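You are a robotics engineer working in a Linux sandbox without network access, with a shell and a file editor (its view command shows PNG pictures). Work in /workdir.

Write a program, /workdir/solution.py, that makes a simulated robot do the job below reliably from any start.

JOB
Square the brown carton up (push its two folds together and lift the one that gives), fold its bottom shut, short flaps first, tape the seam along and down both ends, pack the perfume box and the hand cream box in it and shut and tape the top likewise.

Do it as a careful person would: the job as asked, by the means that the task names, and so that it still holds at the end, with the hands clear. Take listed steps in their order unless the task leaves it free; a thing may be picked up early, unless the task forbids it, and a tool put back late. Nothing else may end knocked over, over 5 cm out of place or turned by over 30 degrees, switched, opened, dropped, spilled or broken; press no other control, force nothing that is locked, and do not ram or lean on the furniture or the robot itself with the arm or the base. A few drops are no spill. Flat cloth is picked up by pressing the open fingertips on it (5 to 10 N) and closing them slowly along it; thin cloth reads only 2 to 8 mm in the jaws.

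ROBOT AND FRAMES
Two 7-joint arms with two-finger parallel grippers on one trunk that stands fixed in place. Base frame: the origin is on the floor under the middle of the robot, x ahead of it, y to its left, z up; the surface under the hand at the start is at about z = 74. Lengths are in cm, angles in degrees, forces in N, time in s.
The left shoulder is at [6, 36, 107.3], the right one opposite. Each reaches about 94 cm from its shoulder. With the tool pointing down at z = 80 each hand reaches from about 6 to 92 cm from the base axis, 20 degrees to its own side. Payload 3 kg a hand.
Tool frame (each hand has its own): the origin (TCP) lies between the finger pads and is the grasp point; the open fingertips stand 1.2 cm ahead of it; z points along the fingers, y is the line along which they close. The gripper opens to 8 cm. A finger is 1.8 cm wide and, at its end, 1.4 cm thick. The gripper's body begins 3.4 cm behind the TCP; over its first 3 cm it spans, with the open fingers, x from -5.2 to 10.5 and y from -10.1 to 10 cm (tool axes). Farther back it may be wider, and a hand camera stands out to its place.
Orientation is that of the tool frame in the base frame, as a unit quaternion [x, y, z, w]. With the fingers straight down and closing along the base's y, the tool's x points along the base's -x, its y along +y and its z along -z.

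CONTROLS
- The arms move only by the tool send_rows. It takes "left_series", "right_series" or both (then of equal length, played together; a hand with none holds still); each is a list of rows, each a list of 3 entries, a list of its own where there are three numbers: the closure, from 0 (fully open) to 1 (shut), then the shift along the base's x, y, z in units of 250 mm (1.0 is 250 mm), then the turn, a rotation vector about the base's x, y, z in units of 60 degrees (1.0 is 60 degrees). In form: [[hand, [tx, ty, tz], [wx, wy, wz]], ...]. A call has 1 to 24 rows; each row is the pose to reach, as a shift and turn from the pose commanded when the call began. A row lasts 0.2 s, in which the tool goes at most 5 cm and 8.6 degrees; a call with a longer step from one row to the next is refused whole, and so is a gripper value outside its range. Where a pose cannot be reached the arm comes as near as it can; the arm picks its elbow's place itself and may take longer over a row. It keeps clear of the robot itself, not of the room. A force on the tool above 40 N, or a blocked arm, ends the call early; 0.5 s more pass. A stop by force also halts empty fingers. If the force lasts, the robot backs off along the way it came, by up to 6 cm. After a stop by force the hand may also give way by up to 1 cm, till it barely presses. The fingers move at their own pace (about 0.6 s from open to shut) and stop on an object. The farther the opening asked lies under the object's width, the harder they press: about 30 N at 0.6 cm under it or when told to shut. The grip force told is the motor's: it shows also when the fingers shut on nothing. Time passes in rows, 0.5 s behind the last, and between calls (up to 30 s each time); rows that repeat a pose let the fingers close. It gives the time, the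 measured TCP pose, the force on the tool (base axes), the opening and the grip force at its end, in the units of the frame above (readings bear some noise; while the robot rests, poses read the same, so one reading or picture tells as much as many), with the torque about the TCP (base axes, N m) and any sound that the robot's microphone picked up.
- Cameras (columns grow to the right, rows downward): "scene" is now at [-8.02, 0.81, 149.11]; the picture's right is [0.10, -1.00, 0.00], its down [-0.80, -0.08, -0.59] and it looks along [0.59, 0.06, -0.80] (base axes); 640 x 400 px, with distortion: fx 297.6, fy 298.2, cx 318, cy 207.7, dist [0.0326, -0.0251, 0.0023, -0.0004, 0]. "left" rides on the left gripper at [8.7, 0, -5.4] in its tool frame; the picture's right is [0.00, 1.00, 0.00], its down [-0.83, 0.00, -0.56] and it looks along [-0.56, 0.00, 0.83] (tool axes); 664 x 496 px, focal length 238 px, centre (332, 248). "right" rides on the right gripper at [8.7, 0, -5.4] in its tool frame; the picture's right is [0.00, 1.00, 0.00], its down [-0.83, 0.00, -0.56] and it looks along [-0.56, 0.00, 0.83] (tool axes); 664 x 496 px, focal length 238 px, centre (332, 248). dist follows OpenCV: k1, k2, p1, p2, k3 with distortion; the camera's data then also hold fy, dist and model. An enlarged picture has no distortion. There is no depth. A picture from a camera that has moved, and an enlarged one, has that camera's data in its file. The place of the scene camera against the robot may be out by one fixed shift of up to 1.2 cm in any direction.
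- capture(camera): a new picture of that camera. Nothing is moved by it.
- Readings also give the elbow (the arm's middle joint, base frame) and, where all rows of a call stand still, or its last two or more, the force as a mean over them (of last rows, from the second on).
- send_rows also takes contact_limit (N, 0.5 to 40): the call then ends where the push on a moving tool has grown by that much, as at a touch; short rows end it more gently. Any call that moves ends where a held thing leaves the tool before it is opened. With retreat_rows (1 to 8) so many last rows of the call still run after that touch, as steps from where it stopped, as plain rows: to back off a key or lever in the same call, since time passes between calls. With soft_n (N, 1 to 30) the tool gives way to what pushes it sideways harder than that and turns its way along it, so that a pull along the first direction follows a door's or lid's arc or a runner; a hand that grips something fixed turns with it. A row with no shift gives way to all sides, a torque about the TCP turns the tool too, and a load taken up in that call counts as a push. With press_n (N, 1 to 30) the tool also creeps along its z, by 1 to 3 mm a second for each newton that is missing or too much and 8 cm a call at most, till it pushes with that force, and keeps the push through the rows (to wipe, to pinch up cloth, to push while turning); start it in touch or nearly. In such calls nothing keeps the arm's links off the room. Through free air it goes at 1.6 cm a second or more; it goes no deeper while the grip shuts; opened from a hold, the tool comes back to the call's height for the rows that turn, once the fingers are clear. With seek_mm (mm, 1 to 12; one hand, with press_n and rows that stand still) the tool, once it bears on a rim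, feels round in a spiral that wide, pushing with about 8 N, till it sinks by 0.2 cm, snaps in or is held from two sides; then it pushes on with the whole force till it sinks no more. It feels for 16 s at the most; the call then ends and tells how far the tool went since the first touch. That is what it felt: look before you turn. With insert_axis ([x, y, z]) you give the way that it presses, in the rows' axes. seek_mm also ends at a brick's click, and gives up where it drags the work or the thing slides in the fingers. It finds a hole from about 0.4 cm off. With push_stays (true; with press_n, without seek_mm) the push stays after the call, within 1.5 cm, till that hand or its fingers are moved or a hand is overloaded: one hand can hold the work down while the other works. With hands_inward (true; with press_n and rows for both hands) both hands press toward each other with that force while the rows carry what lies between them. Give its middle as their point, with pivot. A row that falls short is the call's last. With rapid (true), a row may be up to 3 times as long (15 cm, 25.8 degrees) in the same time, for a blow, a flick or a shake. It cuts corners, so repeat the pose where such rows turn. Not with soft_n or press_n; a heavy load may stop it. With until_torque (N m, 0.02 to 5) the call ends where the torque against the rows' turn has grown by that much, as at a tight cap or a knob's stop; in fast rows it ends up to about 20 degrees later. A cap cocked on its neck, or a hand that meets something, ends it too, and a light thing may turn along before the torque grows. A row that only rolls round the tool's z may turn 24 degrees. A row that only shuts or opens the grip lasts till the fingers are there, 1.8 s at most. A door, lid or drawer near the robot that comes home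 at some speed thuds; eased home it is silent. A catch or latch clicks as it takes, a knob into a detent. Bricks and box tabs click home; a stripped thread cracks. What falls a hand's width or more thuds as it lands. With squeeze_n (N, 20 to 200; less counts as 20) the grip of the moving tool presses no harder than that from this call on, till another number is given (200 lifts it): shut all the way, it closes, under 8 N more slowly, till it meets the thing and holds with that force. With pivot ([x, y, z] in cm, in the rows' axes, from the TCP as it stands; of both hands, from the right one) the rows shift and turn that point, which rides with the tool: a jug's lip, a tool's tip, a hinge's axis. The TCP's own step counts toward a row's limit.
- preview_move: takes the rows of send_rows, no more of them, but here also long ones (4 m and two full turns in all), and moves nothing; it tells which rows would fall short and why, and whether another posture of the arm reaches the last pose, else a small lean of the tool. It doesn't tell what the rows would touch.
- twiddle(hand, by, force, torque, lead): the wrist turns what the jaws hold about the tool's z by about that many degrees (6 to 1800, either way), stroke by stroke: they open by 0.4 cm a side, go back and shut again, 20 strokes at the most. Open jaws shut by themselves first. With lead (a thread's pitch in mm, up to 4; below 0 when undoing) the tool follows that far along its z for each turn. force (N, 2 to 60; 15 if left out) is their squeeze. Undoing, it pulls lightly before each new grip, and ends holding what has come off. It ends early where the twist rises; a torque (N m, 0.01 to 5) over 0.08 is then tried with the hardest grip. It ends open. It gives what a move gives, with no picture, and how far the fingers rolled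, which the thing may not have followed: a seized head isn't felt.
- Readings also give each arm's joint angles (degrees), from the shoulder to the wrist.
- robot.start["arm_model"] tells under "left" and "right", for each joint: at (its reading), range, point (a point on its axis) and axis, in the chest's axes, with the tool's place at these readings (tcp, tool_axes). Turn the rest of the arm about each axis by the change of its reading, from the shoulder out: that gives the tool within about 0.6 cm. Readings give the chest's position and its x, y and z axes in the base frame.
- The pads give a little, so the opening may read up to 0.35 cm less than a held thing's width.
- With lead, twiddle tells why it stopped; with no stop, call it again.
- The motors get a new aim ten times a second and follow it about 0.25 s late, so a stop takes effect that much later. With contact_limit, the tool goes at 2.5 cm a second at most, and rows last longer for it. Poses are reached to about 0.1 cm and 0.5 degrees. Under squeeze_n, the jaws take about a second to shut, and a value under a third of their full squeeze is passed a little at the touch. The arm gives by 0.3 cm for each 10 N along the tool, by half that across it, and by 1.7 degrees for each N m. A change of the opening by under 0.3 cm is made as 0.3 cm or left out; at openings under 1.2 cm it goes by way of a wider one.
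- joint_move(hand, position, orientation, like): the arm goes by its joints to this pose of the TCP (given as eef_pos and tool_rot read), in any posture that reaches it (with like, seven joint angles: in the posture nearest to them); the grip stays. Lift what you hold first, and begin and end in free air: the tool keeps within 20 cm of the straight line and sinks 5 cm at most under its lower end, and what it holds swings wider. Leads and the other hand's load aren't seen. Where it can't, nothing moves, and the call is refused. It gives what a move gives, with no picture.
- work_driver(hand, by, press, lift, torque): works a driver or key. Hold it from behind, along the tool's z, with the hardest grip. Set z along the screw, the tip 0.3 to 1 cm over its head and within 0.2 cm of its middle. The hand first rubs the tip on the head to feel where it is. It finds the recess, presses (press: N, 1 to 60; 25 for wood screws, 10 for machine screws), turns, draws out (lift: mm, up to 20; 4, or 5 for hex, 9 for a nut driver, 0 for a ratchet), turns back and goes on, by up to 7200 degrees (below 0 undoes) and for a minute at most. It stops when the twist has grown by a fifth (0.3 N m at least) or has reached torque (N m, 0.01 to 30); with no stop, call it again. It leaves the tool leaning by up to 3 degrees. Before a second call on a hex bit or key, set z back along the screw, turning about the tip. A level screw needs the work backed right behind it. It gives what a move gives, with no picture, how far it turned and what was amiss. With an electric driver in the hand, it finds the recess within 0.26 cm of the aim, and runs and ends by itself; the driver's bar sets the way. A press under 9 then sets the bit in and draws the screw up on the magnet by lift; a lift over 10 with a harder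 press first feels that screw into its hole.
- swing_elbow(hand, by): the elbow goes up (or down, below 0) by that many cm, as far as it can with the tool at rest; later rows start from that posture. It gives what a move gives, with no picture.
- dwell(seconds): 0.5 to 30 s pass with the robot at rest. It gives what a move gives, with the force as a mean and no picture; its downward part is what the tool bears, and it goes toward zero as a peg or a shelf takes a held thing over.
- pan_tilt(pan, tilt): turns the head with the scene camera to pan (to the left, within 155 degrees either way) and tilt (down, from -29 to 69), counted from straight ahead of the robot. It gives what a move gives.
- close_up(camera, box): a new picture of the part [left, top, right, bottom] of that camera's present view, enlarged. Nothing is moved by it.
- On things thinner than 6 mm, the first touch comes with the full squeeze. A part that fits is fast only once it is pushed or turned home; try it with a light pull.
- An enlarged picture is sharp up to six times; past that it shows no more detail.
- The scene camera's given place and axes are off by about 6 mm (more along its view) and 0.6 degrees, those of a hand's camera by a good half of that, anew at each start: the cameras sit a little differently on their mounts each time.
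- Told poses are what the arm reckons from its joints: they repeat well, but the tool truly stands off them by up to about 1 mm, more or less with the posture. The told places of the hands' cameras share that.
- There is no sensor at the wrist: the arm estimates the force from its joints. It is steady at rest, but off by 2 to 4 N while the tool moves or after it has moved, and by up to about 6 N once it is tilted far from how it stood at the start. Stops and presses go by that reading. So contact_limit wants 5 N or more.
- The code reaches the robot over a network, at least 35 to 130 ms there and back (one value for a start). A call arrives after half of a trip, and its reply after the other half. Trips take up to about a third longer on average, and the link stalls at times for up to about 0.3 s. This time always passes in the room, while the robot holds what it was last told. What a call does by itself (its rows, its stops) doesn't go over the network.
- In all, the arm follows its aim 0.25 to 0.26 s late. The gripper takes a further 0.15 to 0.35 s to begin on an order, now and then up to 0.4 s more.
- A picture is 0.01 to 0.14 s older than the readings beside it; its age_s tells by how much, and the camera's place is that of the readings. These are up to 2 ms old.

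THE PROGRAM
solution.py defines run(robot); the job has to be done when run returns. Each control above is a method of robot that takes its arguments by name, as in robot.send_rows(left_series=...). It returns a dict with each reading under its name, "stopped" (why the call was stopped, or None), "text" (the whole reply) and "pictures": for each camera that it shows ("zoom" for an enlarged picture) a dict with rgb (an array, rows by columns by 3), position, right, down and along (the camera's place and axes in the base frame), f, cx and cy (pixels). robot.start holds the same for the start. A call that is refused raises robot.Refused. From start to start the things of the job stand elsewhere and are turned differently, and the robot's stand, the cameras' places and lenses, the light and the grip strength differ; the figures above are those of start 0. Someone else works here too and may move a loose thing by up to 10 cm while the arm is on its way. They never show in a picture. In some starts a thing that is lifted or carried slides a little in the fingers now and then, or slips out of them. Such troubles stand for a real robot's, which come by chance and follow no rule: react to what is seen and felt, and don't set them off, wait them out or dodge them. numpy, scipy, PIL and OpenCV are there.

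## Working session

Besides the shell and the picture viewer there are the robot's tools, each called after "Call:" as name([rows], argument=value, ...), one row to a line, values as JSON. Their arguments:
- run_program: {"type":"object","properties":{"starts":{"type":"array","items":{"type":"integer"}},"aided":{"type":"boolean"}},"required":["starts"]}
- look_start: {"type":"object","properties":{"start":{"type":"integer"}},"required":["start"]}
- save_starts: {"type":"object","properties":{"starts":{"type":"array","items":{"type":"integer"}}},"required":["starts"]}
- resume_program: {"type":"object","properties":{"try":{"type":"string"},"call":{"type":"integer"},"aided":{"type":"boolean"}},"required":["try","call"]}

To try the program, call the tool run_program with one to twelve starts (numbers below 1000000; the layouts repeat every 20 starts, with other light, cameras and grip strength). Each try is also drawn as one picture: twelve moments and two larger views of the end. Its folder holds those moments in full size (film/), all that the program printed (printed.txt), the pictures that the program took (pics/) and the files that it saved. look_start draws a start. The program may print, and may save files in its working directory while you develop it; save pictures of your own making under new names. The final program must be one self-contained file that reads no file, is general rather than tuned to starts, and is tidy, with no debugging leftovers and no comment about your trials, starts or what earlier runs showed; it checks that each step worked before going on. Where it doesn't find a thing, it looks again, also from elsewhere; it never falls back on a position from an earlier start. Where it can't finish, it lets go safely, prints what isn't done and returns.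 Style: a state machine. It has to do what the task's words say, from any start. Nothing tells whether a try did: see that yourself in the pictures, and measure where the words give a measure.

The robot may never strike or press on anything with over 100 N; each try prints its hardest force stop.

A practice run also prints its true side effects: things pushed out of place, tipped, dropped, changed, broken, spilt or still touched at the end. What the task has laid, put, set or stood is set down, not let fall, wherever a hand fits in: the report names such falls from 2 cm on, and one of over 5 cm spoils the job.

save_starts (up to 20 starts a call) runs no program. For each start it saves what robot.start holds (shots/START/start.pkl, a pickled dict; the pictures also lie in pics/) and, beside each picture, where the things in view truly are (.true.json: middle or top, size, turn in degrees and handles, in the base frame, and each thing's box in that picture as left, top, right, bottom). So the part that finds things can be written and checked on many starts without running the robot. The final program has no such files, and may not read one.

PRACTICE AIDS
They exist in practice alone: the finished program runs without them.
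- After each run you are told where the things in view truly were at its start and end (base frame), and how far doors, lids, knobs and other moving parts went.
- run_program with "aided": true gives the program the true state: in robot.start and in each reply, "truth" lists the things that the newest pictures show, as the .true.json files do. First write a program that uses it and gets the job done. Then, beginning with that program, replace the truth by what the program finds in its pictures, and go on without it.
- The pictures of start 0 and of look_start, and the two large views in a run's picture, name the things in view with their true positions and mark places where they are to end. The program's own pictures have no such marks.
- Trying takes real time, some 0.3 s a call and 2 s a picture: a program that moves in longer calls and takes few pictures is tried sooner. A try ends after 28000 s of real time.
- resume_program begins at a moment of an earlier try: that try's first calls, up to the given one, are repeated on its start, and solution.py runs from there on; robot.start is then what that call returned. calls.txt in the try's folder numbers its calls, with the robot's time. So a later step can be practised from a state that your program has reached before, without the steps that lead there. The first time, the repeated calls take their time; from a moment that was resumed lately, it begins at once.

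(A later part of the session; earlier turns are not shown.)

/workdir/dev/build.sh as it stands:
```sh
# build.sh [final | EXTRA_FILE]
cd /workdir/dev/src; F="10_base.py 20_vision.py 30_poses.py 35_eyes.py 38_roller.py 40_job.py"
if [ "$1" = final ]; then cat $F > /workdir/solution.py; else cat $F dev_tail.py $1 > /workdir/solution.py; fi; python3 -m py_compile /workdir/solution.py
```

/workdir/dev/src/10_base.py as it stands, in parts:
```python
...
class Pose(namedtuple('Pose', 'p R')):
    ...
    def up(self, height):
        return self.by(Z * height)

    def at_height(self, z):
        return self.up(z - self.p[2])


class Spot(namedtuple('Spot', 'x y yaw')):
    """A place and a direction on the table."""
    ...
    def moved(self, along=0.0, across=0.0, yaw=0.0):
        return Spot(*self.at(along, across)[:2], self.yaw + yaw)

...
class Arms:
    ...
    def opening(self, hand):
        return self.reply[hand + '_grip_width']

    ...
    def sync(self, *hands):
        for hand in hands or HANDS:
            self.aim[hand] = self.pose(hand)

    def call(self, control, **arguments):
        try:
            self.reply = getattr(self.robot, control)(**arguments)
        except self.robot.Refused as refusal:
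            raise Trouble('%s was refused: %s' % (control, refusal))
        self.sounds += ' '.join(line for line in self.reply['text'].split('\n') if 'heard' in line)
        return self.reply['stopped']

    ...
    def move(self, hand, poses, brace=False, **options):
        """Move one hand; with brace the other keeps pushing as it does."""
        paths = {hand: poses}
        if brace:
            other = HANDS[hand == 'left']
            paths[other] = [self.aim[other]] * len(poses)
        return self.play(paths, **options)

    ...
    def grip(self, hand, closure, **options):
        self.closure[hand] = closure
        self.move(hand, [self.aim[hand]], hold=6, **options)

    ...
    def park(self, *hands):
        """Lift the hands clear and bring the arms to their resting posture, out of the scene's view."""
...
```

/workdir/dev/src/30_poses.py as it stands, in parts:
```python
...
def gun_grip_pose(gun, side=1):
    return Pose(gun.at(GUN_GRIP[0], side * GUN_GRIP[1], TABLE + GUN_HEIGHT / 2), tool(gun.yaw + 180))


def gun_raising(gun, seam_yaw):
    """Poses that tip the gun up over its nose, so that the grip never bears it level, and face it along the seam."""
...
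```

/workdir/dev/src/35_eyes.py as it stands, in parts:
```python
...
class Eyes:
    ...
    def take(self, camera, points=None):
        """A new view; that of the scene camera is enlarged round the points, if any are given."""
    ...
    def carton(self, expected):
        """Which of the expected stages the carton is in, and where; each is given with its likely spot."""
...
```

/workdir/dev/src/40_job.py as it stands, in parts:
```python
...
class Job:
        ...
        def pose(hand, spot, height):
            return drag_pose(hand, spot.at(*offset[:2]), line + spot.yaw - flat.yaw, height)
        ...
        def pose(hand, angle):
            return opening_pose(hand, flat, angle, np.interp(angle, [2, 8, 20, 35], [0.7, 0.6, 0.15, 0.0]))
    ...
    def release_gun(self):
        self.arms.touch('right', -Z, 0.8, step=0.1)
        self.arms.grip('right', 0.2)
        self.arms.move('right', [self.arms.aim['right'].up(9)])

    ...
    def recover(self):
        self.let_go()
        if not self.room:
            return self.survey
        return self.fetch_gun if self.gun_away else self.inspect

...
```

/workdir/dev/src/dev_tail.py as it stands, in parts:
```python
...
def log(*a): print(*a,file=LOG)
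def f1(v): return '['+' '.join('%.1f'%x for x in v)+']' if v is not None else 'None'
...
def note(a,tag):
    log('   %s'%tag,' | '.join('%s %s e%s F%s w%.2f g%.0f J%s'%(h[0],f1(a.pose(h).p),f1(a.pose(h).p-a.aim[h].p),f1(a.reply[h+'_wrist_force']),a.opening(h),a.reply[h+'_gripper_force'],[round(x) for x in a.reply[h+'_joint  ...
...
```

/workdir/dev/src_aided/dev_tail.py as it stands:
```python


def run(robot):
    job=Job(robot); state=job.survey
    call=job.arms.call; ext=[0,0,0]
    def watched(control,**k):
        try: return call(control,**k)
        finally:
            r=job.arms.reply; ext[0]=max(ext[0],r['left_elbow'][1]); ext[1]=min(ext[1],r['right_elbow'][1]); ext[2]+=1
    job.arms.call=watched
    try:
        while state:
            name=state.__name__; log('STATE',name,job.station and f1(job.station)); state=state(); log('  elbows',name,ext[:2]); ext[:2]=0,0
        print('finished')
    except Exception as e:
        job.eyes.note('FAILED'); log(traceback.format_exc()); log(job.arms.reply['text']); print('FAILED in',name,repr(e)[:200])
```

```bash
cd /workdir; cat dev/src/dev_tail.py; ls runs | tail -12; cat /tmp/stop.py
```

```text
import pickle, traceback, time, os
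LOG=open('log.txt','w',buffering=1)
def log(*a): print(*a,file=LOG)
def f1(v): return '['+' '.join('%.1f'%x for x in v)+']' if v is not None else 'None'
def true_carton(T,stance):
    P=lambda n:T.get('brown carton'+n)
    if stance=='flat':
        t=P('') or P(' inside')
        if t is None: return None
        c=np.array(t['centre']) if 'centre' in t else np.array(t['top'])+4.3*heading(t['yaw']+90)
        return Spot(c[0],c[1],t['yaw']).moved(7.5)
    pairs=[(P(' left wall'),P(' right wall'),0),(P(''),P(' back wall'),90)]
    if stance=='lying' and P(''): return Spot(*P('')['centre'][:2],P('')['yaw'])
    if stance=='on end': pairs=pairs[1:]
    for a,b,o in pairs:
        if a and b:
            a,b=np.array(a['centre']),np.array(b['centre']); return Spot(*((a+b)/2)[:2],yaw_of(b-a)+o)
class Proxy:
    def __init__(s,robot): s.r=robot; s.n=0; s.start=robot.start; s.Refused=robot.Refused; s.T={}; s.last=robot.start; s.ext=[0,0]; s.npic=0; s.state=''
    def __getattr__(s,k):
        def f(**a):
            s.n+=1; r=getattr(s.r,k)(**a)
            if 'left_elbow' in r: s.last=r; s.ext=[max(s.ext[0],r['left_elbow'][1]),min(s.ext[1],r['right_elbow'][1])]
            if k in('capture','close_up'):
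                s.T={t['name']:t for t in r.get('truth',[])}
                for c,p in r['pictures'].items():
                    s.npic+=1; p=dict(p); p['png']=cv2.imencode('.png',p.pop('rgb'))[1]; pickle.dump(dict(pic=p,truth=s.T,call=s.n),open('%03d_%s_%s.pkl'%(s.n,s.state,c),'wb'))
            h=[l for l in r['text'].split('\n') if 'heard' in l and ('thud' in l or 'snap' in l or 'rip' not in l)]
            if h or (r.get('stopped') and 'as much as' not in r['stopped']): log('   #%d'%s.n,k,h,r.get('stopped'))
            return r
        return f
def note(a,tag):
    log('   %s'%tag,' | '.join('%s %s e%s F%s w%.2f g%.0f J%s'%(h[0],f1(a.pose(h).p),f1(a.pose(h).p-a.aim[h].p),f1(a.reply[h+'_wrist_force']),a.opening(h),a.reply[h+'_gripper_force'],[round(x) for x in a.reply[h+'_joint angles']]) for h in HANDS).replace(', ',','))
def spy(owner,name,show):
    old=getattr(owner,name) if not isinstance(owner,dict) else owner[name]
    def new(*a,**k):
        t=time.process_time(); r=old(*a,**k); log('   ',name,show(r,*a,**k),'(%.1fs)'%(time.process_time()-t)); return r
    owner.__setitem__(name,new) if isinstance(owner,dict) else setattr(owner,name,new)
NAMES={'gun':'red tape gun'}
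def truth_of(px,name,stance='flat',like=None):
    if name=='carton': t=true_carton(px.T,stance)
    else: t=px.T.get(NAMES.get(name,name)); t=t and Spot(*t['centre'][:2],t['yaw'])
    if not t or like is None: return ''
    t=t.facing(like.yaw); d=like.at()-t.at(); return 'err(al %.2f ac %.2f yaw %.1f)'%(d@like.along,d@like.across,like.yaw-t.yaw)
def angles(px): return ' '.join(sorted(''.join(w[0] if w!='back' else 'K' for w in n.split()[2:])+'=%.0f'%t['now'] for n,t in px.T.items() if 'now' in t and abs(t['now'])>1.5))
RESUME=None
def run(robot):
    px=Proxy(robot); job=Job(px); state=job.survey; G=globals()
    spy(Eyes,'from_hands',lambda r,s,h,n,m,g:'%s %s guess %s %s'%(n,f1(r),f1(g),truth_of(px,n,like=r)))
    spy(Eyes,'survey',lambda r,s:'edge %.1f leaflet %s goods %s gun %s flat %s shift %s %s'%(r[0],f1(r[1]),[f1(v) for v in r[2].values()],f1(r[3]),f1(r[4]),f1(s.shift),truth_of(px,'carton',like=r[4])))
    spy(Eyes,'carton',lambda r,s,e:'%s %s planned %s %s %s'%(tuple(r.kind),f1(r.spot),f1(e[r.kind]),truth_of(px,'carton',r.kind.stance,r.spot),angles(px)))
    spy(Eyes,'gun',lambda r,s:'%s %s %s'%(r.kind,f1(r.spot),truth_of(px,'gun',like=r.spot)))
    spy(Eyes,'box',lambda r,s,n:'%s %s'%(f1(r),truth_of(px,n,like=r)))
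    spy(Eyes,'calibrate',lambda r,s,*a:'%s %s'%(r,f1(s.shift)))
    spy(G,'wall_angle',lambda r,*a:'%.0f %s'%(r[0],f1(r[1]))); spy(G,'short_flap_angles',lambda r,*a:f1(r)); spy(View,'share',lambda r,*a:'%.2f'%r)
    spy(Roller,'roll',lambda r,s,*w,**k:'%s lag %.2f dz %.2f F%s w%.2f g%.0f slide %.2f %s'%(f1(w[-1]),s.lag(),(s.arms.pose('right').p-s.arms.aim['right'].p)[2],f1(s.arms.reply['right_wrist_force']),s.arms.opening('right'),s.arms.reply['right_gripper_force'],s.slide,s.arms.reply['text'].count('rip,')+s.arms.reply['text'].count(': rip')))
    spy(Arms,'touch',lambda r,s,h,*a,**k:'%s %s z %.2f w%.2f'%(r,h,s.pose(h).p[2],s.opening(h)))
    if RESUME:
        d=pickle.load(open(RESUME,'rb')); px.n=d.pop('n'); state=getattr(job,d.pop('state')); job.arms.closure=d.pop('closure'); e=d.pop('eyes')
        job.eyes.tints,job.eyes.shift,job.eyes.top=e[:3]; job.eyes.overview=View.__new__(View); job.eyes.overview.__dict__.update(e[3])
        job.room=Room.__new__(Room); job.room.edge,ob=d.pop('room'); job.room.obstacles=[Obstacle(Spot(*o[0]),*o[1:]) for o in ob]
        job.station,job.carton,job.gun_home=(Spot(*d[k]) for k in('station','carton','gun_home')); job.stage=Stage(*d['stage']); job.expected={Stage(*k):Spot(*v) for k,v in d['expected'].items()}
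        job.gun_away,job.packed,job.done=d['gun_away'],d['packed'],d['done']
        if 'prepare' in G: state=prepare(job,state) or state
    try:
        while state:
            px.state=state.__name__; log('STATE #%d t=%.0f'%(px.n,px.last['time']),px.state,'elbows %.0f %.0f'%tuple(px.ext)); px.ext=[0,0]
            if job.room and px.state!='check_tape':
                o=job.eyes.overview.__dict__
                pickle.dump(dict(n=px.n,state=px.state,closure=job.arms.closure,eyes=(job.eyes.tints,job.eyes.shift,job.eyes.top,{k:o[k] for k in('position','axes','focal','centre')}),room=(job.room.edge,[(tuple(o[0]),)+tuple(o[1:]) for o in job.room.obstacles]),station=tuple(job.station),carton=tuple(job.carton),gun_home=tuple(job.gun_home),stage=tuple(job.stage),expected={tuple(k):tuple(v) for k,v in job.expected.items()},gun_away=job.gun_away,packed=job.packed,done=job.done),open('S%d_%s.st'%(px.n,px.state),'wb'))
            state=job.step(state)
            if state==job.recover:
                note(job.arms,'TROUBLE'); log(job.arms.reply['text'][:400])
                if G.get('STOP'): break
    except Exception as e:
        log(traceback.format_exc()); print('CRASH in',px.state,repr(e)[:300])
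060_start1
060_start2
060_start4
060_start5
060_start6
061_start6
062_start6
063_start4
064_start1
064_start6
065_start1
065_start6
STOP=True
```

```bash
cd /workdir; ls runs/065_start6 runs/065_start6/film | head -80; tail -25 runs/065_start6/log.txt | cut -c1-330; tail -8 runs/065_start6/calls.txt | cut -c1-300; ls runs/065_start1 | grep -v pkl | grep -v "\.st"
```

```text
runs/065_start6:
004_survey_zoom.pkl
005_survey_left.pkl
006_survey_right.pkl
007_survey_zoom.pkl
008_survey_zoom.pkl
009_survey_zoom.pkl
010_survey_zoom.pkl
011_survey_zoom.pkl
012_survey_zoom.pkl
013_survey_zoom.pkl
015_place_flat_left.pkl
016_place_flat_right.pkl
021_place_flat_left.pkl
022_place_flat_right.pkl
025_square_left.pkl
026_square_right.pkl
041_inspect_zoom.pkl
051_stand_up_zoom.pkl
060_inspect_zoom.pkl
071_inspect_zoom.pkl
072_take_gun_zoom.pkl
074_take_gun_right.pkl
S13_place_flat.st
S22_place_flat.st
S22_square.st
S37_inspect.st
S41_check_walls.st
S41_stand_up.st
S51_fold_short_flaps.st
S56_inspect.st
S60_check_short_flaps.st
S60_fold_long_flaps.st
S67_inspect.st
S71_take_gun.st
calls.txt
film
film.png
log.txt
pics
printed.txt
solution.py

runs/065_start6/film:
00_0s.png
01_12s.png
02_26s.png
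03_42s.png
04_67s.png
05_80s.png
06_92s.png
07_104s.png
08_122s.png
09_136s.png
10_158s.png
11_171s.png
STATE #51 t=104 fold_short_flaps elbows 35 -42
STATE #56 t=125 inspect elbows 30 -36
    carton ('bottom up', 92, 0) [53.0 -12.9 245.8] planned [53.0 -13.0 245.0] err(al -0.04 ac -0.07 yaw 0.9) Kw=90 lbf=93 lw=90 rbf=94 rw=90 (0.3s)
STATE #60 t=130 check_short_flaps elbows 35 -36
    short_flap_angles [93.0 92.0] (0.0s)
STATE #60 t=130 fold_long_flaps elbows 0 0
STATE #67 t=149 inspect elbows 35 -35
    carton ('bottom up', 92, 50) [52.9 -13.0 205.5] planned [53.0 -13.0 205.0] err(al -0.11 ac -0.17 yaw -2.1) Kbf=50 Kw=88 fbf=50 lbf=93 rbf=94 rw=92 (0.3s)
STATE #71 t=158 take_gun elbows 42 -35
    gun 1 [51.4 -51.2 -3.0] err(al 0.57 ac -0.32 yaw 0.0) (1.6s)
    from_hands gun [51.2 -51.3 -2.8] guess [51.4 -51.2 -3.0] err(al 0.45 ac -0.46 yaw 0.2) (0.1s)
   #77 send_rows [] stopped in row 18 (right hand): the held thing left the tool; the commanded pose is now the measured one
   TROUBLE l [42.0 26.0 110.1] e[0.0 0.0 0.0] F[-2.3 0.1 -0.4] w7.99 g0 J[3,-33,11,146,7,67,10] | r [47.4 -52.6 96.7] e[0.0 0.0 0.0] F[-0.2 2.1 -0.3] w0.00 g16 J[-22,39,-16,94,34,129,15]
time: 170.6
left_eef_pos: [42.02, 25.99, 110.06]
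left_tool_rot: [0.001, 1.0, 0.0, 0.001]
left_wrist_force: [-2.3, 0.1, -0.4]
left_ft_torque: [0.09, -0.4, -0.09]
left_grip_width: 7.99
left_gripper_force: 0.0
left_joint angles: [2.8, -33.1, 11.3, 145.7, 6.6, 66.9, 9.6]
left_elbow: [-4.5, 34.9, 138.2]
right_eef_pos: [47.38, -52.65, 96.71]
right_tool_rot: [0.373, 0.655, 0.33, -0.569]
right_wrist_force
70 157.8 s joint_move
71 157.8 s close_up
72 158.3 s close_up
73 162.1 s send_rows
74 162.2 s capture
75 163.9 s send_rows
76 166.5 s send_rows
77 170.6 s send_rows
calls.txt
film
film.png
log.txt
pics
printed.txt
solution.py
```

View /workdir/runs/065_start6/film/11_171s.png

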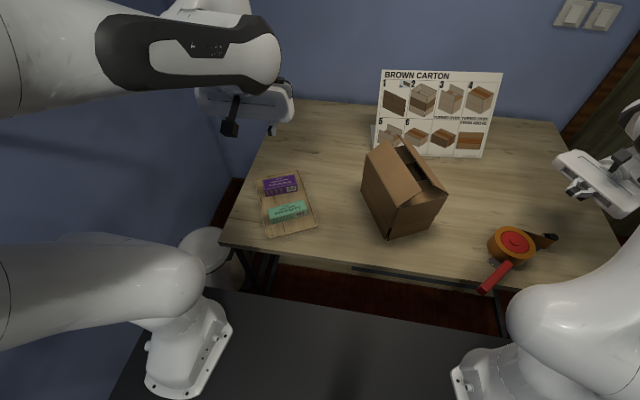

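View /workdir/runs/065_start1/film.png

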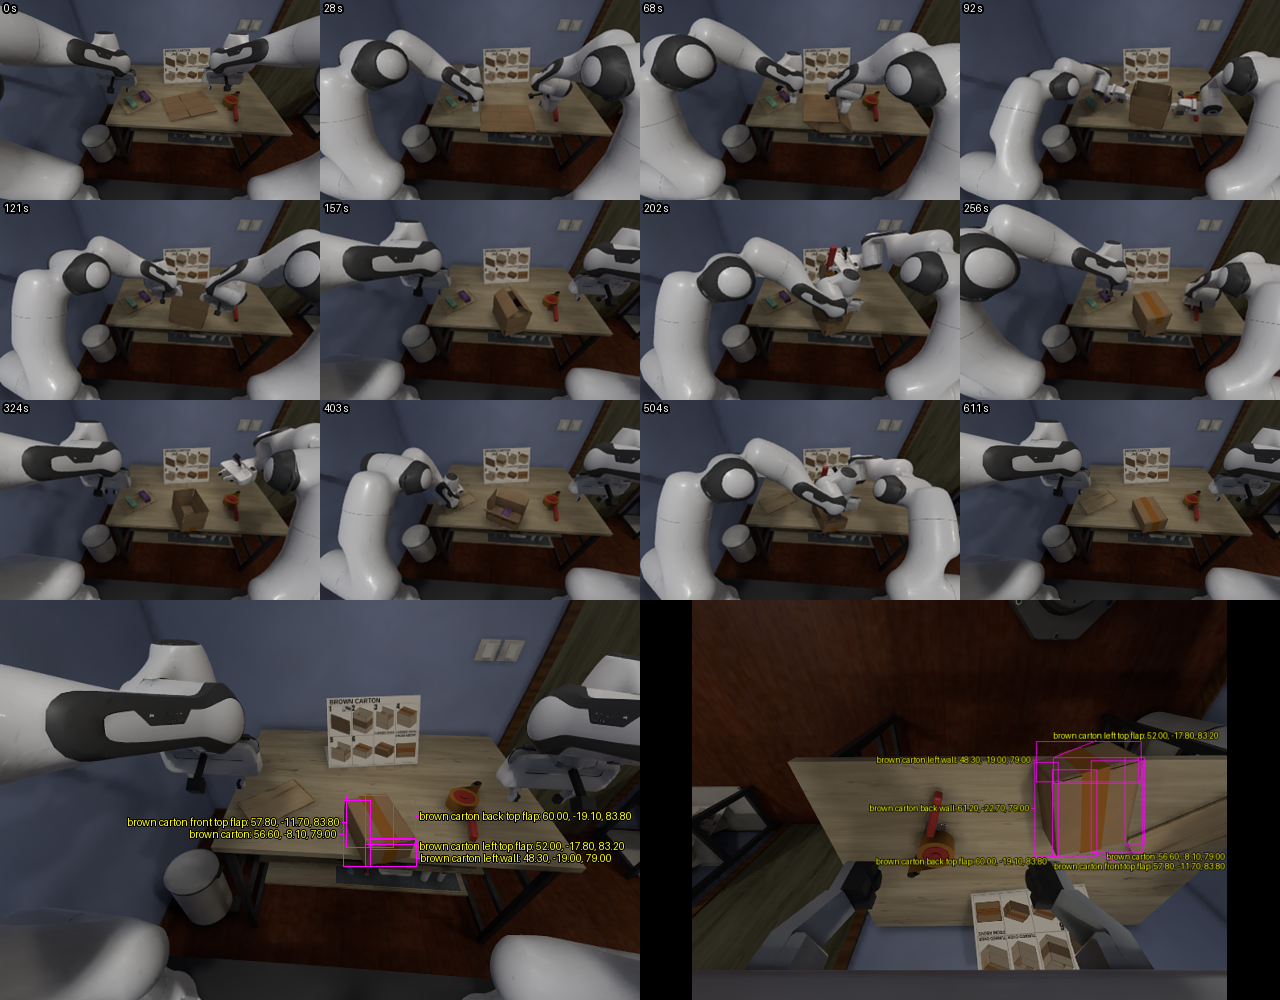

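```bash
cd /workdir; cat > /tmp/x1.py <<'EOF'
STOP=True
RESUME='/workdir/runs/065_start6/S71_take_gun.st'
def prepare(job,state):
    a=job.arms; a.closure['right']=1.0
    gun=Spot(51.2,-51.3,-2.8)
    def probe():
        note(a,'start')
        for i,p in enumerate(gun_raising(gun,job.carton.yaw)):
            try: a.move('right',[p],step=2)
            except Trouble as t:
                log('LOST',i,t); return None
            job.eyes.take('scene') if i%3==0 else None
            t=a.robot.T.get('red tape gun')
            log(i,f1(a.pose('right').p),'w%.2f g%.0f'%(a.opening('right'),a.reply['right_gripper_force']),f1(a.reply['right_wrist_force']),a.reply['right_ft_torque'],t and (t['centre'],t['yaw']) if i%3==0 else '')
        for k in range(4):
            a.call('dwell',seconds=1); log('w%.2f g%.0f'%(a.opening('right'),a.reply['right_gripper_force']))
    return probe
EOF
bash dev/build.sh /tmp/x1.py; grep -n "gun" runs/060_start6/printed.txt | head; sed -n 1,3p runs/060_start5/printed.txt | cut -c1-200; tail -12 runs/060_start5/printed.txt | cut -c1-260
```

```text
FAILED in return_gun Trouble('stopped in row 13 (right hand): the held thing left the tool; the commanded pose is now the measured one')
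FAILED in return_gun Trouble('stopped in row 13 (right hand): the held thing left the tool; the commanded pose is now the measured one')
```

Call:
resume_program(try="065_start6", call=76, aided=true)

```text
start 6: the program ran to its end; ended at 178 s after 19 calls; force stops 0; side effects: none; picture: runs/066_start6/film.png
truly, at the start (base frame, cm): brown carton middle [46.7, -8.9, 74.2], turned -107.0 degrees; perfume box middle [54.6, 26.5, 76.4], turned 114.0 degrees; brown carton inside top [42.6, -7.6, 81.8], turned -107.0 degrees; hand cream box middle [43.8, 21.3, 76.2], turned 119.0 degrees; brown carton back top flap middle [50.5, -25.7, 75.1], turned to 0.0 degrees (shut 90.0, open 0.0); brown carton back wall middle [42.3, -23.2, 75.1], turned to 178.0 degrees (shut 90.0, open 0.0); brown carton front top flap middle [54.9, -11.4, 74.2], turned to 0.0 degrees (shut 90.0, open 0.0); brown carton left top flap middle [55.6, -7.9, 74.8], turned to 0.0 degrees (shut 90.0, open 0.0); wooden tray middle [49.2, 23.9, 74.6], turned -154.0 degrees; brown carton left wall middle [47.7, -5.5, 74.8], turned to 2.0 degrees (shut 90.0, open 0.0); brown carton back bottom flap middle [34.0, -20.6, 75.1], turned to 0.0 degrees (shut 90.0, open 0.0); brown carton front bottom flap middle [38.4, -6.3, 74.2], turned to 0.0 degrees (shut 90.0, open 0.0); brown carton left bottom flap middle [39.8, -3.1, 74.8], turned to 0.0 degrees (shut 90.0, open 0.0); red tape gun middle [50.8, -50.8, 76.9], turned -3.0 degrees; carton leaflet middle [90.5, -25.0, 87.3], turned -84.0 degrees
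truly, at the end (base frame, cm): brown carton middle [49.3, -6.4, 86.4], turned -155.0 degrees; perfume box middle [54.6, 26.5, 76.4], turned 114.0 degrees; brown carton inside top [52.6, -13.3, 90.6], turned -155.0 degrees; hand cream box middle [43.8, 21.3, 76.2], turned 119.0 degrees; red tape gun middle [32.9, -45.9, 77.0], turned -38.0 degrees; brown carton back wall middle [56.4, -20.0, 86.4], turned to 87.8 degrees (shut 90.0, open 0.0); brown carton right wall middle [42.7, -18.0, 86.4], turned to 92.2 degrees (shut 90.0, open 0.0); brown carton back bottom flap middle [55.1, -17.4, 93.7], turned to 50.3 degrees (shut 90.0, open 0.0); wooden tray middle [49.2, 23.9, 74.6], turned -154.0 degrees; brown carton right bottom flap middle [46.1, -16.2, 90.5], turned to 94.2 degrees (shut 90.0, open 0.0); brown carton back top flap middle [56.4, -20.0, 77.8], turned to 0.8 degrees (shut 90.0, open 0.0); brown carton right top flap middle [42.7, -18.0, 78.2], turned to 0.0 degrees (shut 90.0, open 0.0); brown carton front bottom flap middle [50.5, -9.0, 93.7], turned to 50.1 degrees (shut 90.0, open 0.0); brown carton left bottom flap middle [59.6, -10.2, 90.6], turned to 92.8 degrees (shut 90.0, open 0.0)
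truly, parts that move: brown carton back top flap turns from 90 (shut) to 0 (open) degrees: 0 at the start, 0 to 0.8 on the way, 0.8 at the end; brown carton back wall turns from 90 (shut) to 0 (open) degrees: 178 at the start, 45 to 178 on the way, 87.8 at the end; brown carton front top flap turns from 90 (shut) to 0 (open) degrees: 0 at the start, 0 to 0.8 on the way, 0.2 at the end; brown carton left top flap turns from 90 (shut) to 0 (open) degrees: 0 at the start, 0 to 0 on the way, -0 at the end; brown carton left wall turns from 90 (shut) to 0 (open) degrees: 2 at the start, 2 to 135 on the way, 92.2 at the end; brown carton back bottom flap turns from 90 (shut) to 0 (open) degrees: 0 at the start, 0 to 90.4 on the way, 50.3 at the end; brown carton front bottom flap turns from 90 (shut) to 0 (open) degrees: 0 at the start, 0 to 90.4 on the way, 50.1 at the end; brown carton left bottom flap turns from 90 (shut) to 0 (open) degrees: 0 at the start, 0 to 154.9 on the way, 92.8 at the end
```

```bash
cd /workdir; cat runs/066_start6/log.txt | cut -c1-260; tail -5 runs/060_start5/calls.txt; ls runs/060_start5/
```

```text
STATE #71 t=166 probe elbows 0 0
   start l [42.0 26.0 110.1] e[0.0 0.0 0.0] F[-1.7 0.2 -0.5] w7.99 g0 J[3,-33,11,146,7,67,10] | r [47.4 -52.6 76.9] e[0.0 0.0 0.0] F[-1.9 1.6 1.1] w2.20 g20 J[-14,22,-6,145,10,13,-27]
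0 [47.3 -52.7 77.0] w2.20 g20 [1.8 0.8 -3.6] [-0.24, 0.36, -0.03] ([50.6, -51.2, 77.0], -2.0)
1 [47.3 -52.8 78.8] w2.20 g20 [1.9 2.3 -4.3] [-0.25, 0.27, -0.08] 
2 [47.3 -52.7 80.4] w2.20 g20 [1.9 1.6 -5.5] [-0.23, 0.52, -0.05] 
3 [47.4 -52.7 82.1] w2.20 g20 [1.0 -0.5 -4.4] [-0.07, 0.31, -0.1] ([50.8, -51.7, 81.1], -12.0)
4 [47.3 -52.8 83.7] w2.20 g20 [1.4 2.8 -4.6] [-0.41, 0.42, 0.06] 
5 [47.2 -52.8 85.1] w2.20 g20 [-0.1 1.1 -5.5] [-0.11, 0.18, 0.03] 
6 [47.3 -52.8 86.6] w2.20 g20 [2.1 0.2 -4.1] [-0.09, 0.31, -0.03] ([50.5, -52.3, 84.8], -23.0)
7 [47.3 -52.8 87.9] w2.20 g20 [1.1 0.4 -5.1] [-0.12, 0.28, -0.1] 
8 [47.3 -52.7 89.2] w2.20 g20 [0.8 2.3 -4.7] [-0.27, 0.25, 0.04] 
9 [47.3 -52.8 90.4] w2.20 g20 [1.5 0.3 -5.8] [-0.07, 0.38, -0.04] ([50.2, -52.5, 88.0], -33.0)
10 [47.4 -52.7 91.6] w2.20 g20 [1.5 -0.2 -3.8] [-0.04, 0.24, -0.14] 
11 [47.4 -52.7 92.6] w2.20 g20 [0.8 0.6 -4.8] [0.02, 0.29, -0.11] 
12 [47.3 -52.7 93.5] w2.20 g20 [1.6 2.1 -5.3] [-0.06, 0.27, 0.09] ([49.6, -52.5, 90.7], -43.0)
   #90 send_rows [] stopped in row 1 (right hand): the held thing left the tool; the commanded pose is now the measured one
LOST 13 stopped in row 1 (right hand): the held thing left the tool; the commanded pose is now the measured one
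90 224.1 s send_rows
91 225.8 s send_rows
92 227.1 s send_rows
93 229.8 s send_rows
94 233.0 s send_rows
01_survey_scene.pkl
02_surveyz_zoom.pkl
03_flat_left.pkl
04_flat_right.pkl
05_flat_left.pkl
06_flat_right.pkl
07_flat_left.pkl
08_flat_right.pkl
09_carton_zoom.pkl
10_carton_zoom.pkl
11_carton_zoom.pkl
12_carton_zoom.pkl
13_gun_right.pkl
14_heldgun_right.pkl
15_heldgun_right.pkl
16_heldgun_right.pkl
calls.txt
film
film.png
log.txt
pics
printed.txt
solution.py
```

```bash
cd /workdir; tail -22 runs/060_start5/log.txt | cut -c1-250; grep -n "def return_gun" -A16 runs/060_start5/solution.py; tail -4 runs/064_start6/log.txt | cut -c1-200
```

```text
left_eef_pos: [49.27, 9.57, 99.37]
left_tool_rot: [-0.003, 1.0, 0.0, 0.0]
left_wrist_force: [-0.1, 0.5, -2.4]
left_ft_torque: [0.01, 0.02, 0.13]
left_grip_width: 8.01
left_gripper_force: 0.0
left_joint angles: [-3.3, -1.6, 34.6, 132.4, 1.2, 48.9, 30.9]
left_elbow: [12.22, 31.7, 139.1]
right_eef_pos: [45.82, -49.52, 103.63]
right_tool_rot: [0.379, 0.597, 0.378, -0.597]
right_wrist_force: [0.6, -0.8, -4.2]
right_ft_torque: [0.46, 0.05, -0.08]
right_grip_width: 0.0
right_gripper_force: 19.7
right_joint angles: [-26.8, 29.1, -11.7, 103.0, 40.0, 133.7, 23.8]
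right_elbow: [25.3, -47.58, 130.98]
right joints allow a turn about the tool's z of: [100.0, -300.0]
chest position: [-0.01, 0.01, 107.3]
chest axes: [[1.0, -0.0001, 0.0], [0.0001, 1.0, -0.0001], [0.0, 0.0001, 1.0]]
head pan, tilt: [-2.5, 49.9]
heard: thud
stopped in row 13 (right hand): the held thing left the tool; the commanded pose is now the measured one
763:    def return_gun(self):
764-        arms, spot, top = self.arms, self.carton, self.middle + SHUT_END
765-        lowering = gun_raising(self.gun, spot.yaw)[::-1]
766-        away = roller_pose(spot, 16, top + 2, 100)
767-        arms.move('right', [away, away.by(14 * spot.across - 6 * spot.along), lowering[0].up(6), lowering[0]])
768-        self.eyes.held_gun('back')
769-        arms.move('right', lowering, step=2)
770-        arms.touch('right', -Z, 0.8, step=0.1)
771-        self.eyes.note('gun down')
772-        arms.grip('right', 0.2)
773-        arms.move('right', [arms.aim['right'].up(9)])
774-        self.gun = self.eyes.gun_from_hand(self.gun)
775-        self.look('taped')
776-        end = -HALF_LENGTH - 4.5
777-        arms.move('left', [Pose(spot.at(end, -8, top + 14), tool(spot.yaw - 150)), Pose(spot.at(end, 0, top + 5), tool(spot.yaw - 180))])
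778-        self.eyes.far_tail(spot, top)
779-        arms.park('left')
    short_flap_angles [nan nan] (0.0s)
STATE #87 t=209 fold_short_flaps elbows 0 0
STATE #87 t=209 give_up elbows 0 0
STATE #91 t=213 report elbows 35 -35
```

```bash
cd /workdir
cat > /tmp/x1.py <<'EOF'
STOP=True
RESUME='/workdir/runs/065_start6/S71_take_gun.st'
def prepare(job,state):
    job.arms.closure['right']=1.0; job.gun_away=True; job.gun_home=Spot(51.2,-51.3,-2.8)
    def first(): return job.recover()
    return first
EOF
bash dev/build.sh /tmp/x1.py
```

```text
(no output)
```

Call:
resume_program(try="065_start6", call=77, aided=true)

```text
start 6: the program ran to its end; ended at 204 s after 20 calls; force stops 0; side effects: none; picture: runs/067_start6/film.png
truly, at the start (base frame, cm): brown carton middle [46.7, -8.9, 74.2], turned -107.0 degrees; perfume box middle [54.6, 26.5, 76.4], turned 114.0 degrees; brown carton inside top [42.6, -7.6, 81.8], turned -107.0 degrees; hand cream box middle [43.8, 21.3, 76.2], turned 119.0 degrees; brown carton back top flap middle [50.5, -25.7, 75.1], turned to 0.0 degrees (shut 90.0, open 0.0); brown carton back wall middle [42.3, -23.2, 75.1], turned to 178.0 degrees (shut 90.0, open 0.0); brown carton front top flap middle [54.9, -11.4, 74.2], turned to 0.0 degrees (shut 90.0, open 0.0); brown carton left top flap middle [55.6, -7.9, 74.8], turned to 0.0 degrees (shut 90.0, open 0.0); wooden tray middle [49.2, 23.9, 74.6], turned -154.0 degrees; brown carton left wall middle [47.7, -5.5, 74.8], turned to 2.0 degrees (shut 90.0, open 0.0); brown carton back bottom flap middle [34.0, -20.6, 75.1], turned to 0.0 degrees (shut 90.0, open 0.0); brown carton front bottom flap middle [38.4, -6.3, 74.2], turned to 0.0 degrees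 (shut 90.0, open 0.0); brown carton left bottom flap middle [39.8, -3.1, 74.8], turned to 0.0 degrees (shut 90.0, open 0.0); red tape gun middle [50.8, -50.8, 76.9], turned -3.0 degrees; carton leaflet middle [90.5, -25.0, 87.3], turned -84.0 degrees
truly, at the end (base frame, cm): brown carton middle [49.3, -6.4, 86.4], turned -155.0 degrees; perfume box middle [54.6, 26.5, 76.4], turned 114.0 degrees; brown carton inside top [52.6, -13.3, 90.6], turned -155.0 degrees; hand cream box middle [43.8, 21.3, 76.2], turned 119.0 degrees; red tape gun middle [44.8, -54.8, 76.9], turned -15.0 degrees; brown carton back wall middle [56.4, -20.0, 86.4], turned to 87.8 degrees (shut 90.0, open 0.0); brown carton right wall middle [42.7, -18.0, 86.4], turned to 92.2 degrees (shut 90.0, open 0.0); wooden tray middle [49.2, 23.9, 74.6], turned -154.0 degrees; brown carton back bottom flap middle [55.1, -17.4, 93.7], turned to 50.3 degrees (shut 90.0, open 0.0); brown carton back top flap middle [56.4, -20.0, 77.8], turned to 0.8 degrees (shut 90.0, open 0.0); brown carton right bottom flap middle [46.1, -16.2, 90.5], turned to 94.2 degrees (shut 90.0, open 0.0); brown carton right top flap middle [42.7, -18.0, 78.2], turned to 0.0 degrees (shut 90.0, open 0.0); brown carton front bottom flap middle [50.5, -9.0, 93.7], turned to 50.1 degrees (shut 90.0, open 0.0); brown carton left bottom flap middle [59.6, -10.2, 90.6], turned to 92.8 degrees (shut 90.0, open 0.0)
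truly, parts that move: brown carton back top flap turns from 90 (shut) to 0 (open) degrees: 0 at the start, 0 to 0.8 on the way, 0.8 at the end; brown carton back wall turns from 90 (shut) to 0 (open) degrees: 178 at the start, 87.8 to 178 on the way, 87.8 at the end; brown carton front top flap turns from 90 (shut) to 0 (open) degrees: 0 at the start, 0 to 0 on the way, 0 at the end; brown carton left top flap turns from 90 (shut) to 0 (open) degrees: 0 at the start, 0 to 0 on the way, 0 at the end; brown carton left wall turns from 90 (shut) to 0 (open) degrees: 2 at the start, 2 to 2 on the way, 2 at the end; brown carton back bottom flap turns from 90 (shut) to 0 (open) degrees: 0 at the start, 0 to 50.3 on the way, 50.3 at the end; brown carton front bottom flap turns from 90 (shut) to 0 (open) degrees: 0 at the start, 0 to 50.1 on the way, 50.1 at the end; brown carton left bottom flap turns from 90 (shut) to 0 (open) degrees: 0 at the start, 0 to 92.8 on the way, 92.8 at the end
take_gun: stopped in row 11 (right hand): the held thing left the tool; the commanded pose is now the measured one
```

```bash
cd /workdir; grep -v "^left\|^right\|^time" runs/067_start6/log.txt | cut -c1-260; tail -22 runs/067_start6/calls.txt | tr '\n' ';'
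```

```text
STATE #71 t=171 first elbows 0 0
    touch True right z 77.08 w2.20 (0.0s)
    from_hands gun [51.1 -51.6 -2.3] guess [51.2 -51.3 -2.8] err(al 0.29 ac -0.40 yaw 0.7) (0.1s)
STATE #81 t=190 inspect elbows 35 -49
    carton ('bottom up', 92, 50) [52.9 -13.0 205.0] planned [52.9 -13.0 205.0] err(al -0.11 ac -0.17 yaw -2.6) Kbf=50 Kw=88 fbf=50 lbf=93 rbf=94 rw=92 (0.1s)
STATE #85 t=192 take_gun elbows 35 -36
    gun 1 [51.5 -51.5 -2.8] err(al 0.68 ac -0.32 yaw 0.2) (1.8s)
    from_hands gun [51.4 -51.5 -2.0] guess [51.5 -51.5 -2.8] err(al 0.61 ac -0.33 yaw 1.0) (0.1s)
   #91 send_rows [] stopped in row 11 (right hand): the held thing left the tool; the commanded pose is now the measured one
   TROUBLE l [42.0 26.0 110.0] e[0.0 0.0 0.0] F[-1.1 -0.6 0.0] w7.99 g0 J[3,-33,11,146,6,67,10] | r [47.5 -53.0 90.8] e[0.0 0.0 0.0] F[1.9 0.5 0.2] w0.00 g10 J[-9,25,-18,110,12,92,1]
76 166.5 s send_rows;77 171.0 s send_rows;78 172.4 s send_rows;79 176.2 s send_rows;80 180.6 s send_rows;81 182.2 s send_rows;82 184.8 s send_rows;83 185.8 s send_rows;84 185.8 s capture;85 187.7 s send_rows;86 188.6 s joint_move;87 189.9 s joint_move;88 190.9 s send_rows;89 191.7 s joint_move;90 192.5 s joint_move;91 192.6 s close_up;92 192.8 s close_up;93 196.8 s send_rows;94 196.8 s capture;95 198.5 s send_rows;96 201.3 s send_rows;97 203.9 s send_rows;
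```

```bash
cd /workdir; cat > /tmp/x1.py <<'EOF'
STOP=True
RESUME='/workdir/runs/065_start6/S71_take_gun.st'
def prepare(job,state):
    a=job.arms; px=a.robot
    def true_gun():
        job.eyes.take('scene'); t=px.T.get('red tape gun'); return Spot(*t['centre'][:2],t['yaw'])
    def probe():
        for trial,(gx,gy) in enumerate([(0,0),(0.55,0),(0,-0.45),(0,0),(0.55,0),(-0.5,0),(0,0),(0.55,-0.45),(0,0),(0.55,0)]):
            side,seen,_=job.eyes.gun(); g=true_gun(); log('trial',trial,gx,gy,'side',side,f1(g))
            if side<0 or abs(g.yaw)>70: return None
            g=g.moved(gx,gy)
            a.closure['right']=0.2
            a.move('right',[gun_grip_pose(g).up(h) for h in (20,9,4,0)],hold=1); a.grip('right',1.0,squeeze_n=200)
            home=Spot(54,-52,0).moved(gx,0)
            try:
                a.move('right',gun_raising(g,205),step=2); log('  raised w%.2f g%.0f t=%.0f'%(a.opening('right'),a.reply['right_gripper_force'],a.reply['time']))
                a.call('dwell',seconds=3); log('  dwelt w%.2f'%a.opening('right'))
                a.move('right',gun_raising(home,205)[::-1],step=2); job.release_gun()
            except Trouble as t:
                log('  LOST',t,f1(a.pose('right').p)); a.sync(); a.move('right',[a.aim['right'].at_height(104)])
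            a.park('right')
    return probe
EOF
bash dev/build.sh /tmp/x1.py
```

```text
(no output)
```

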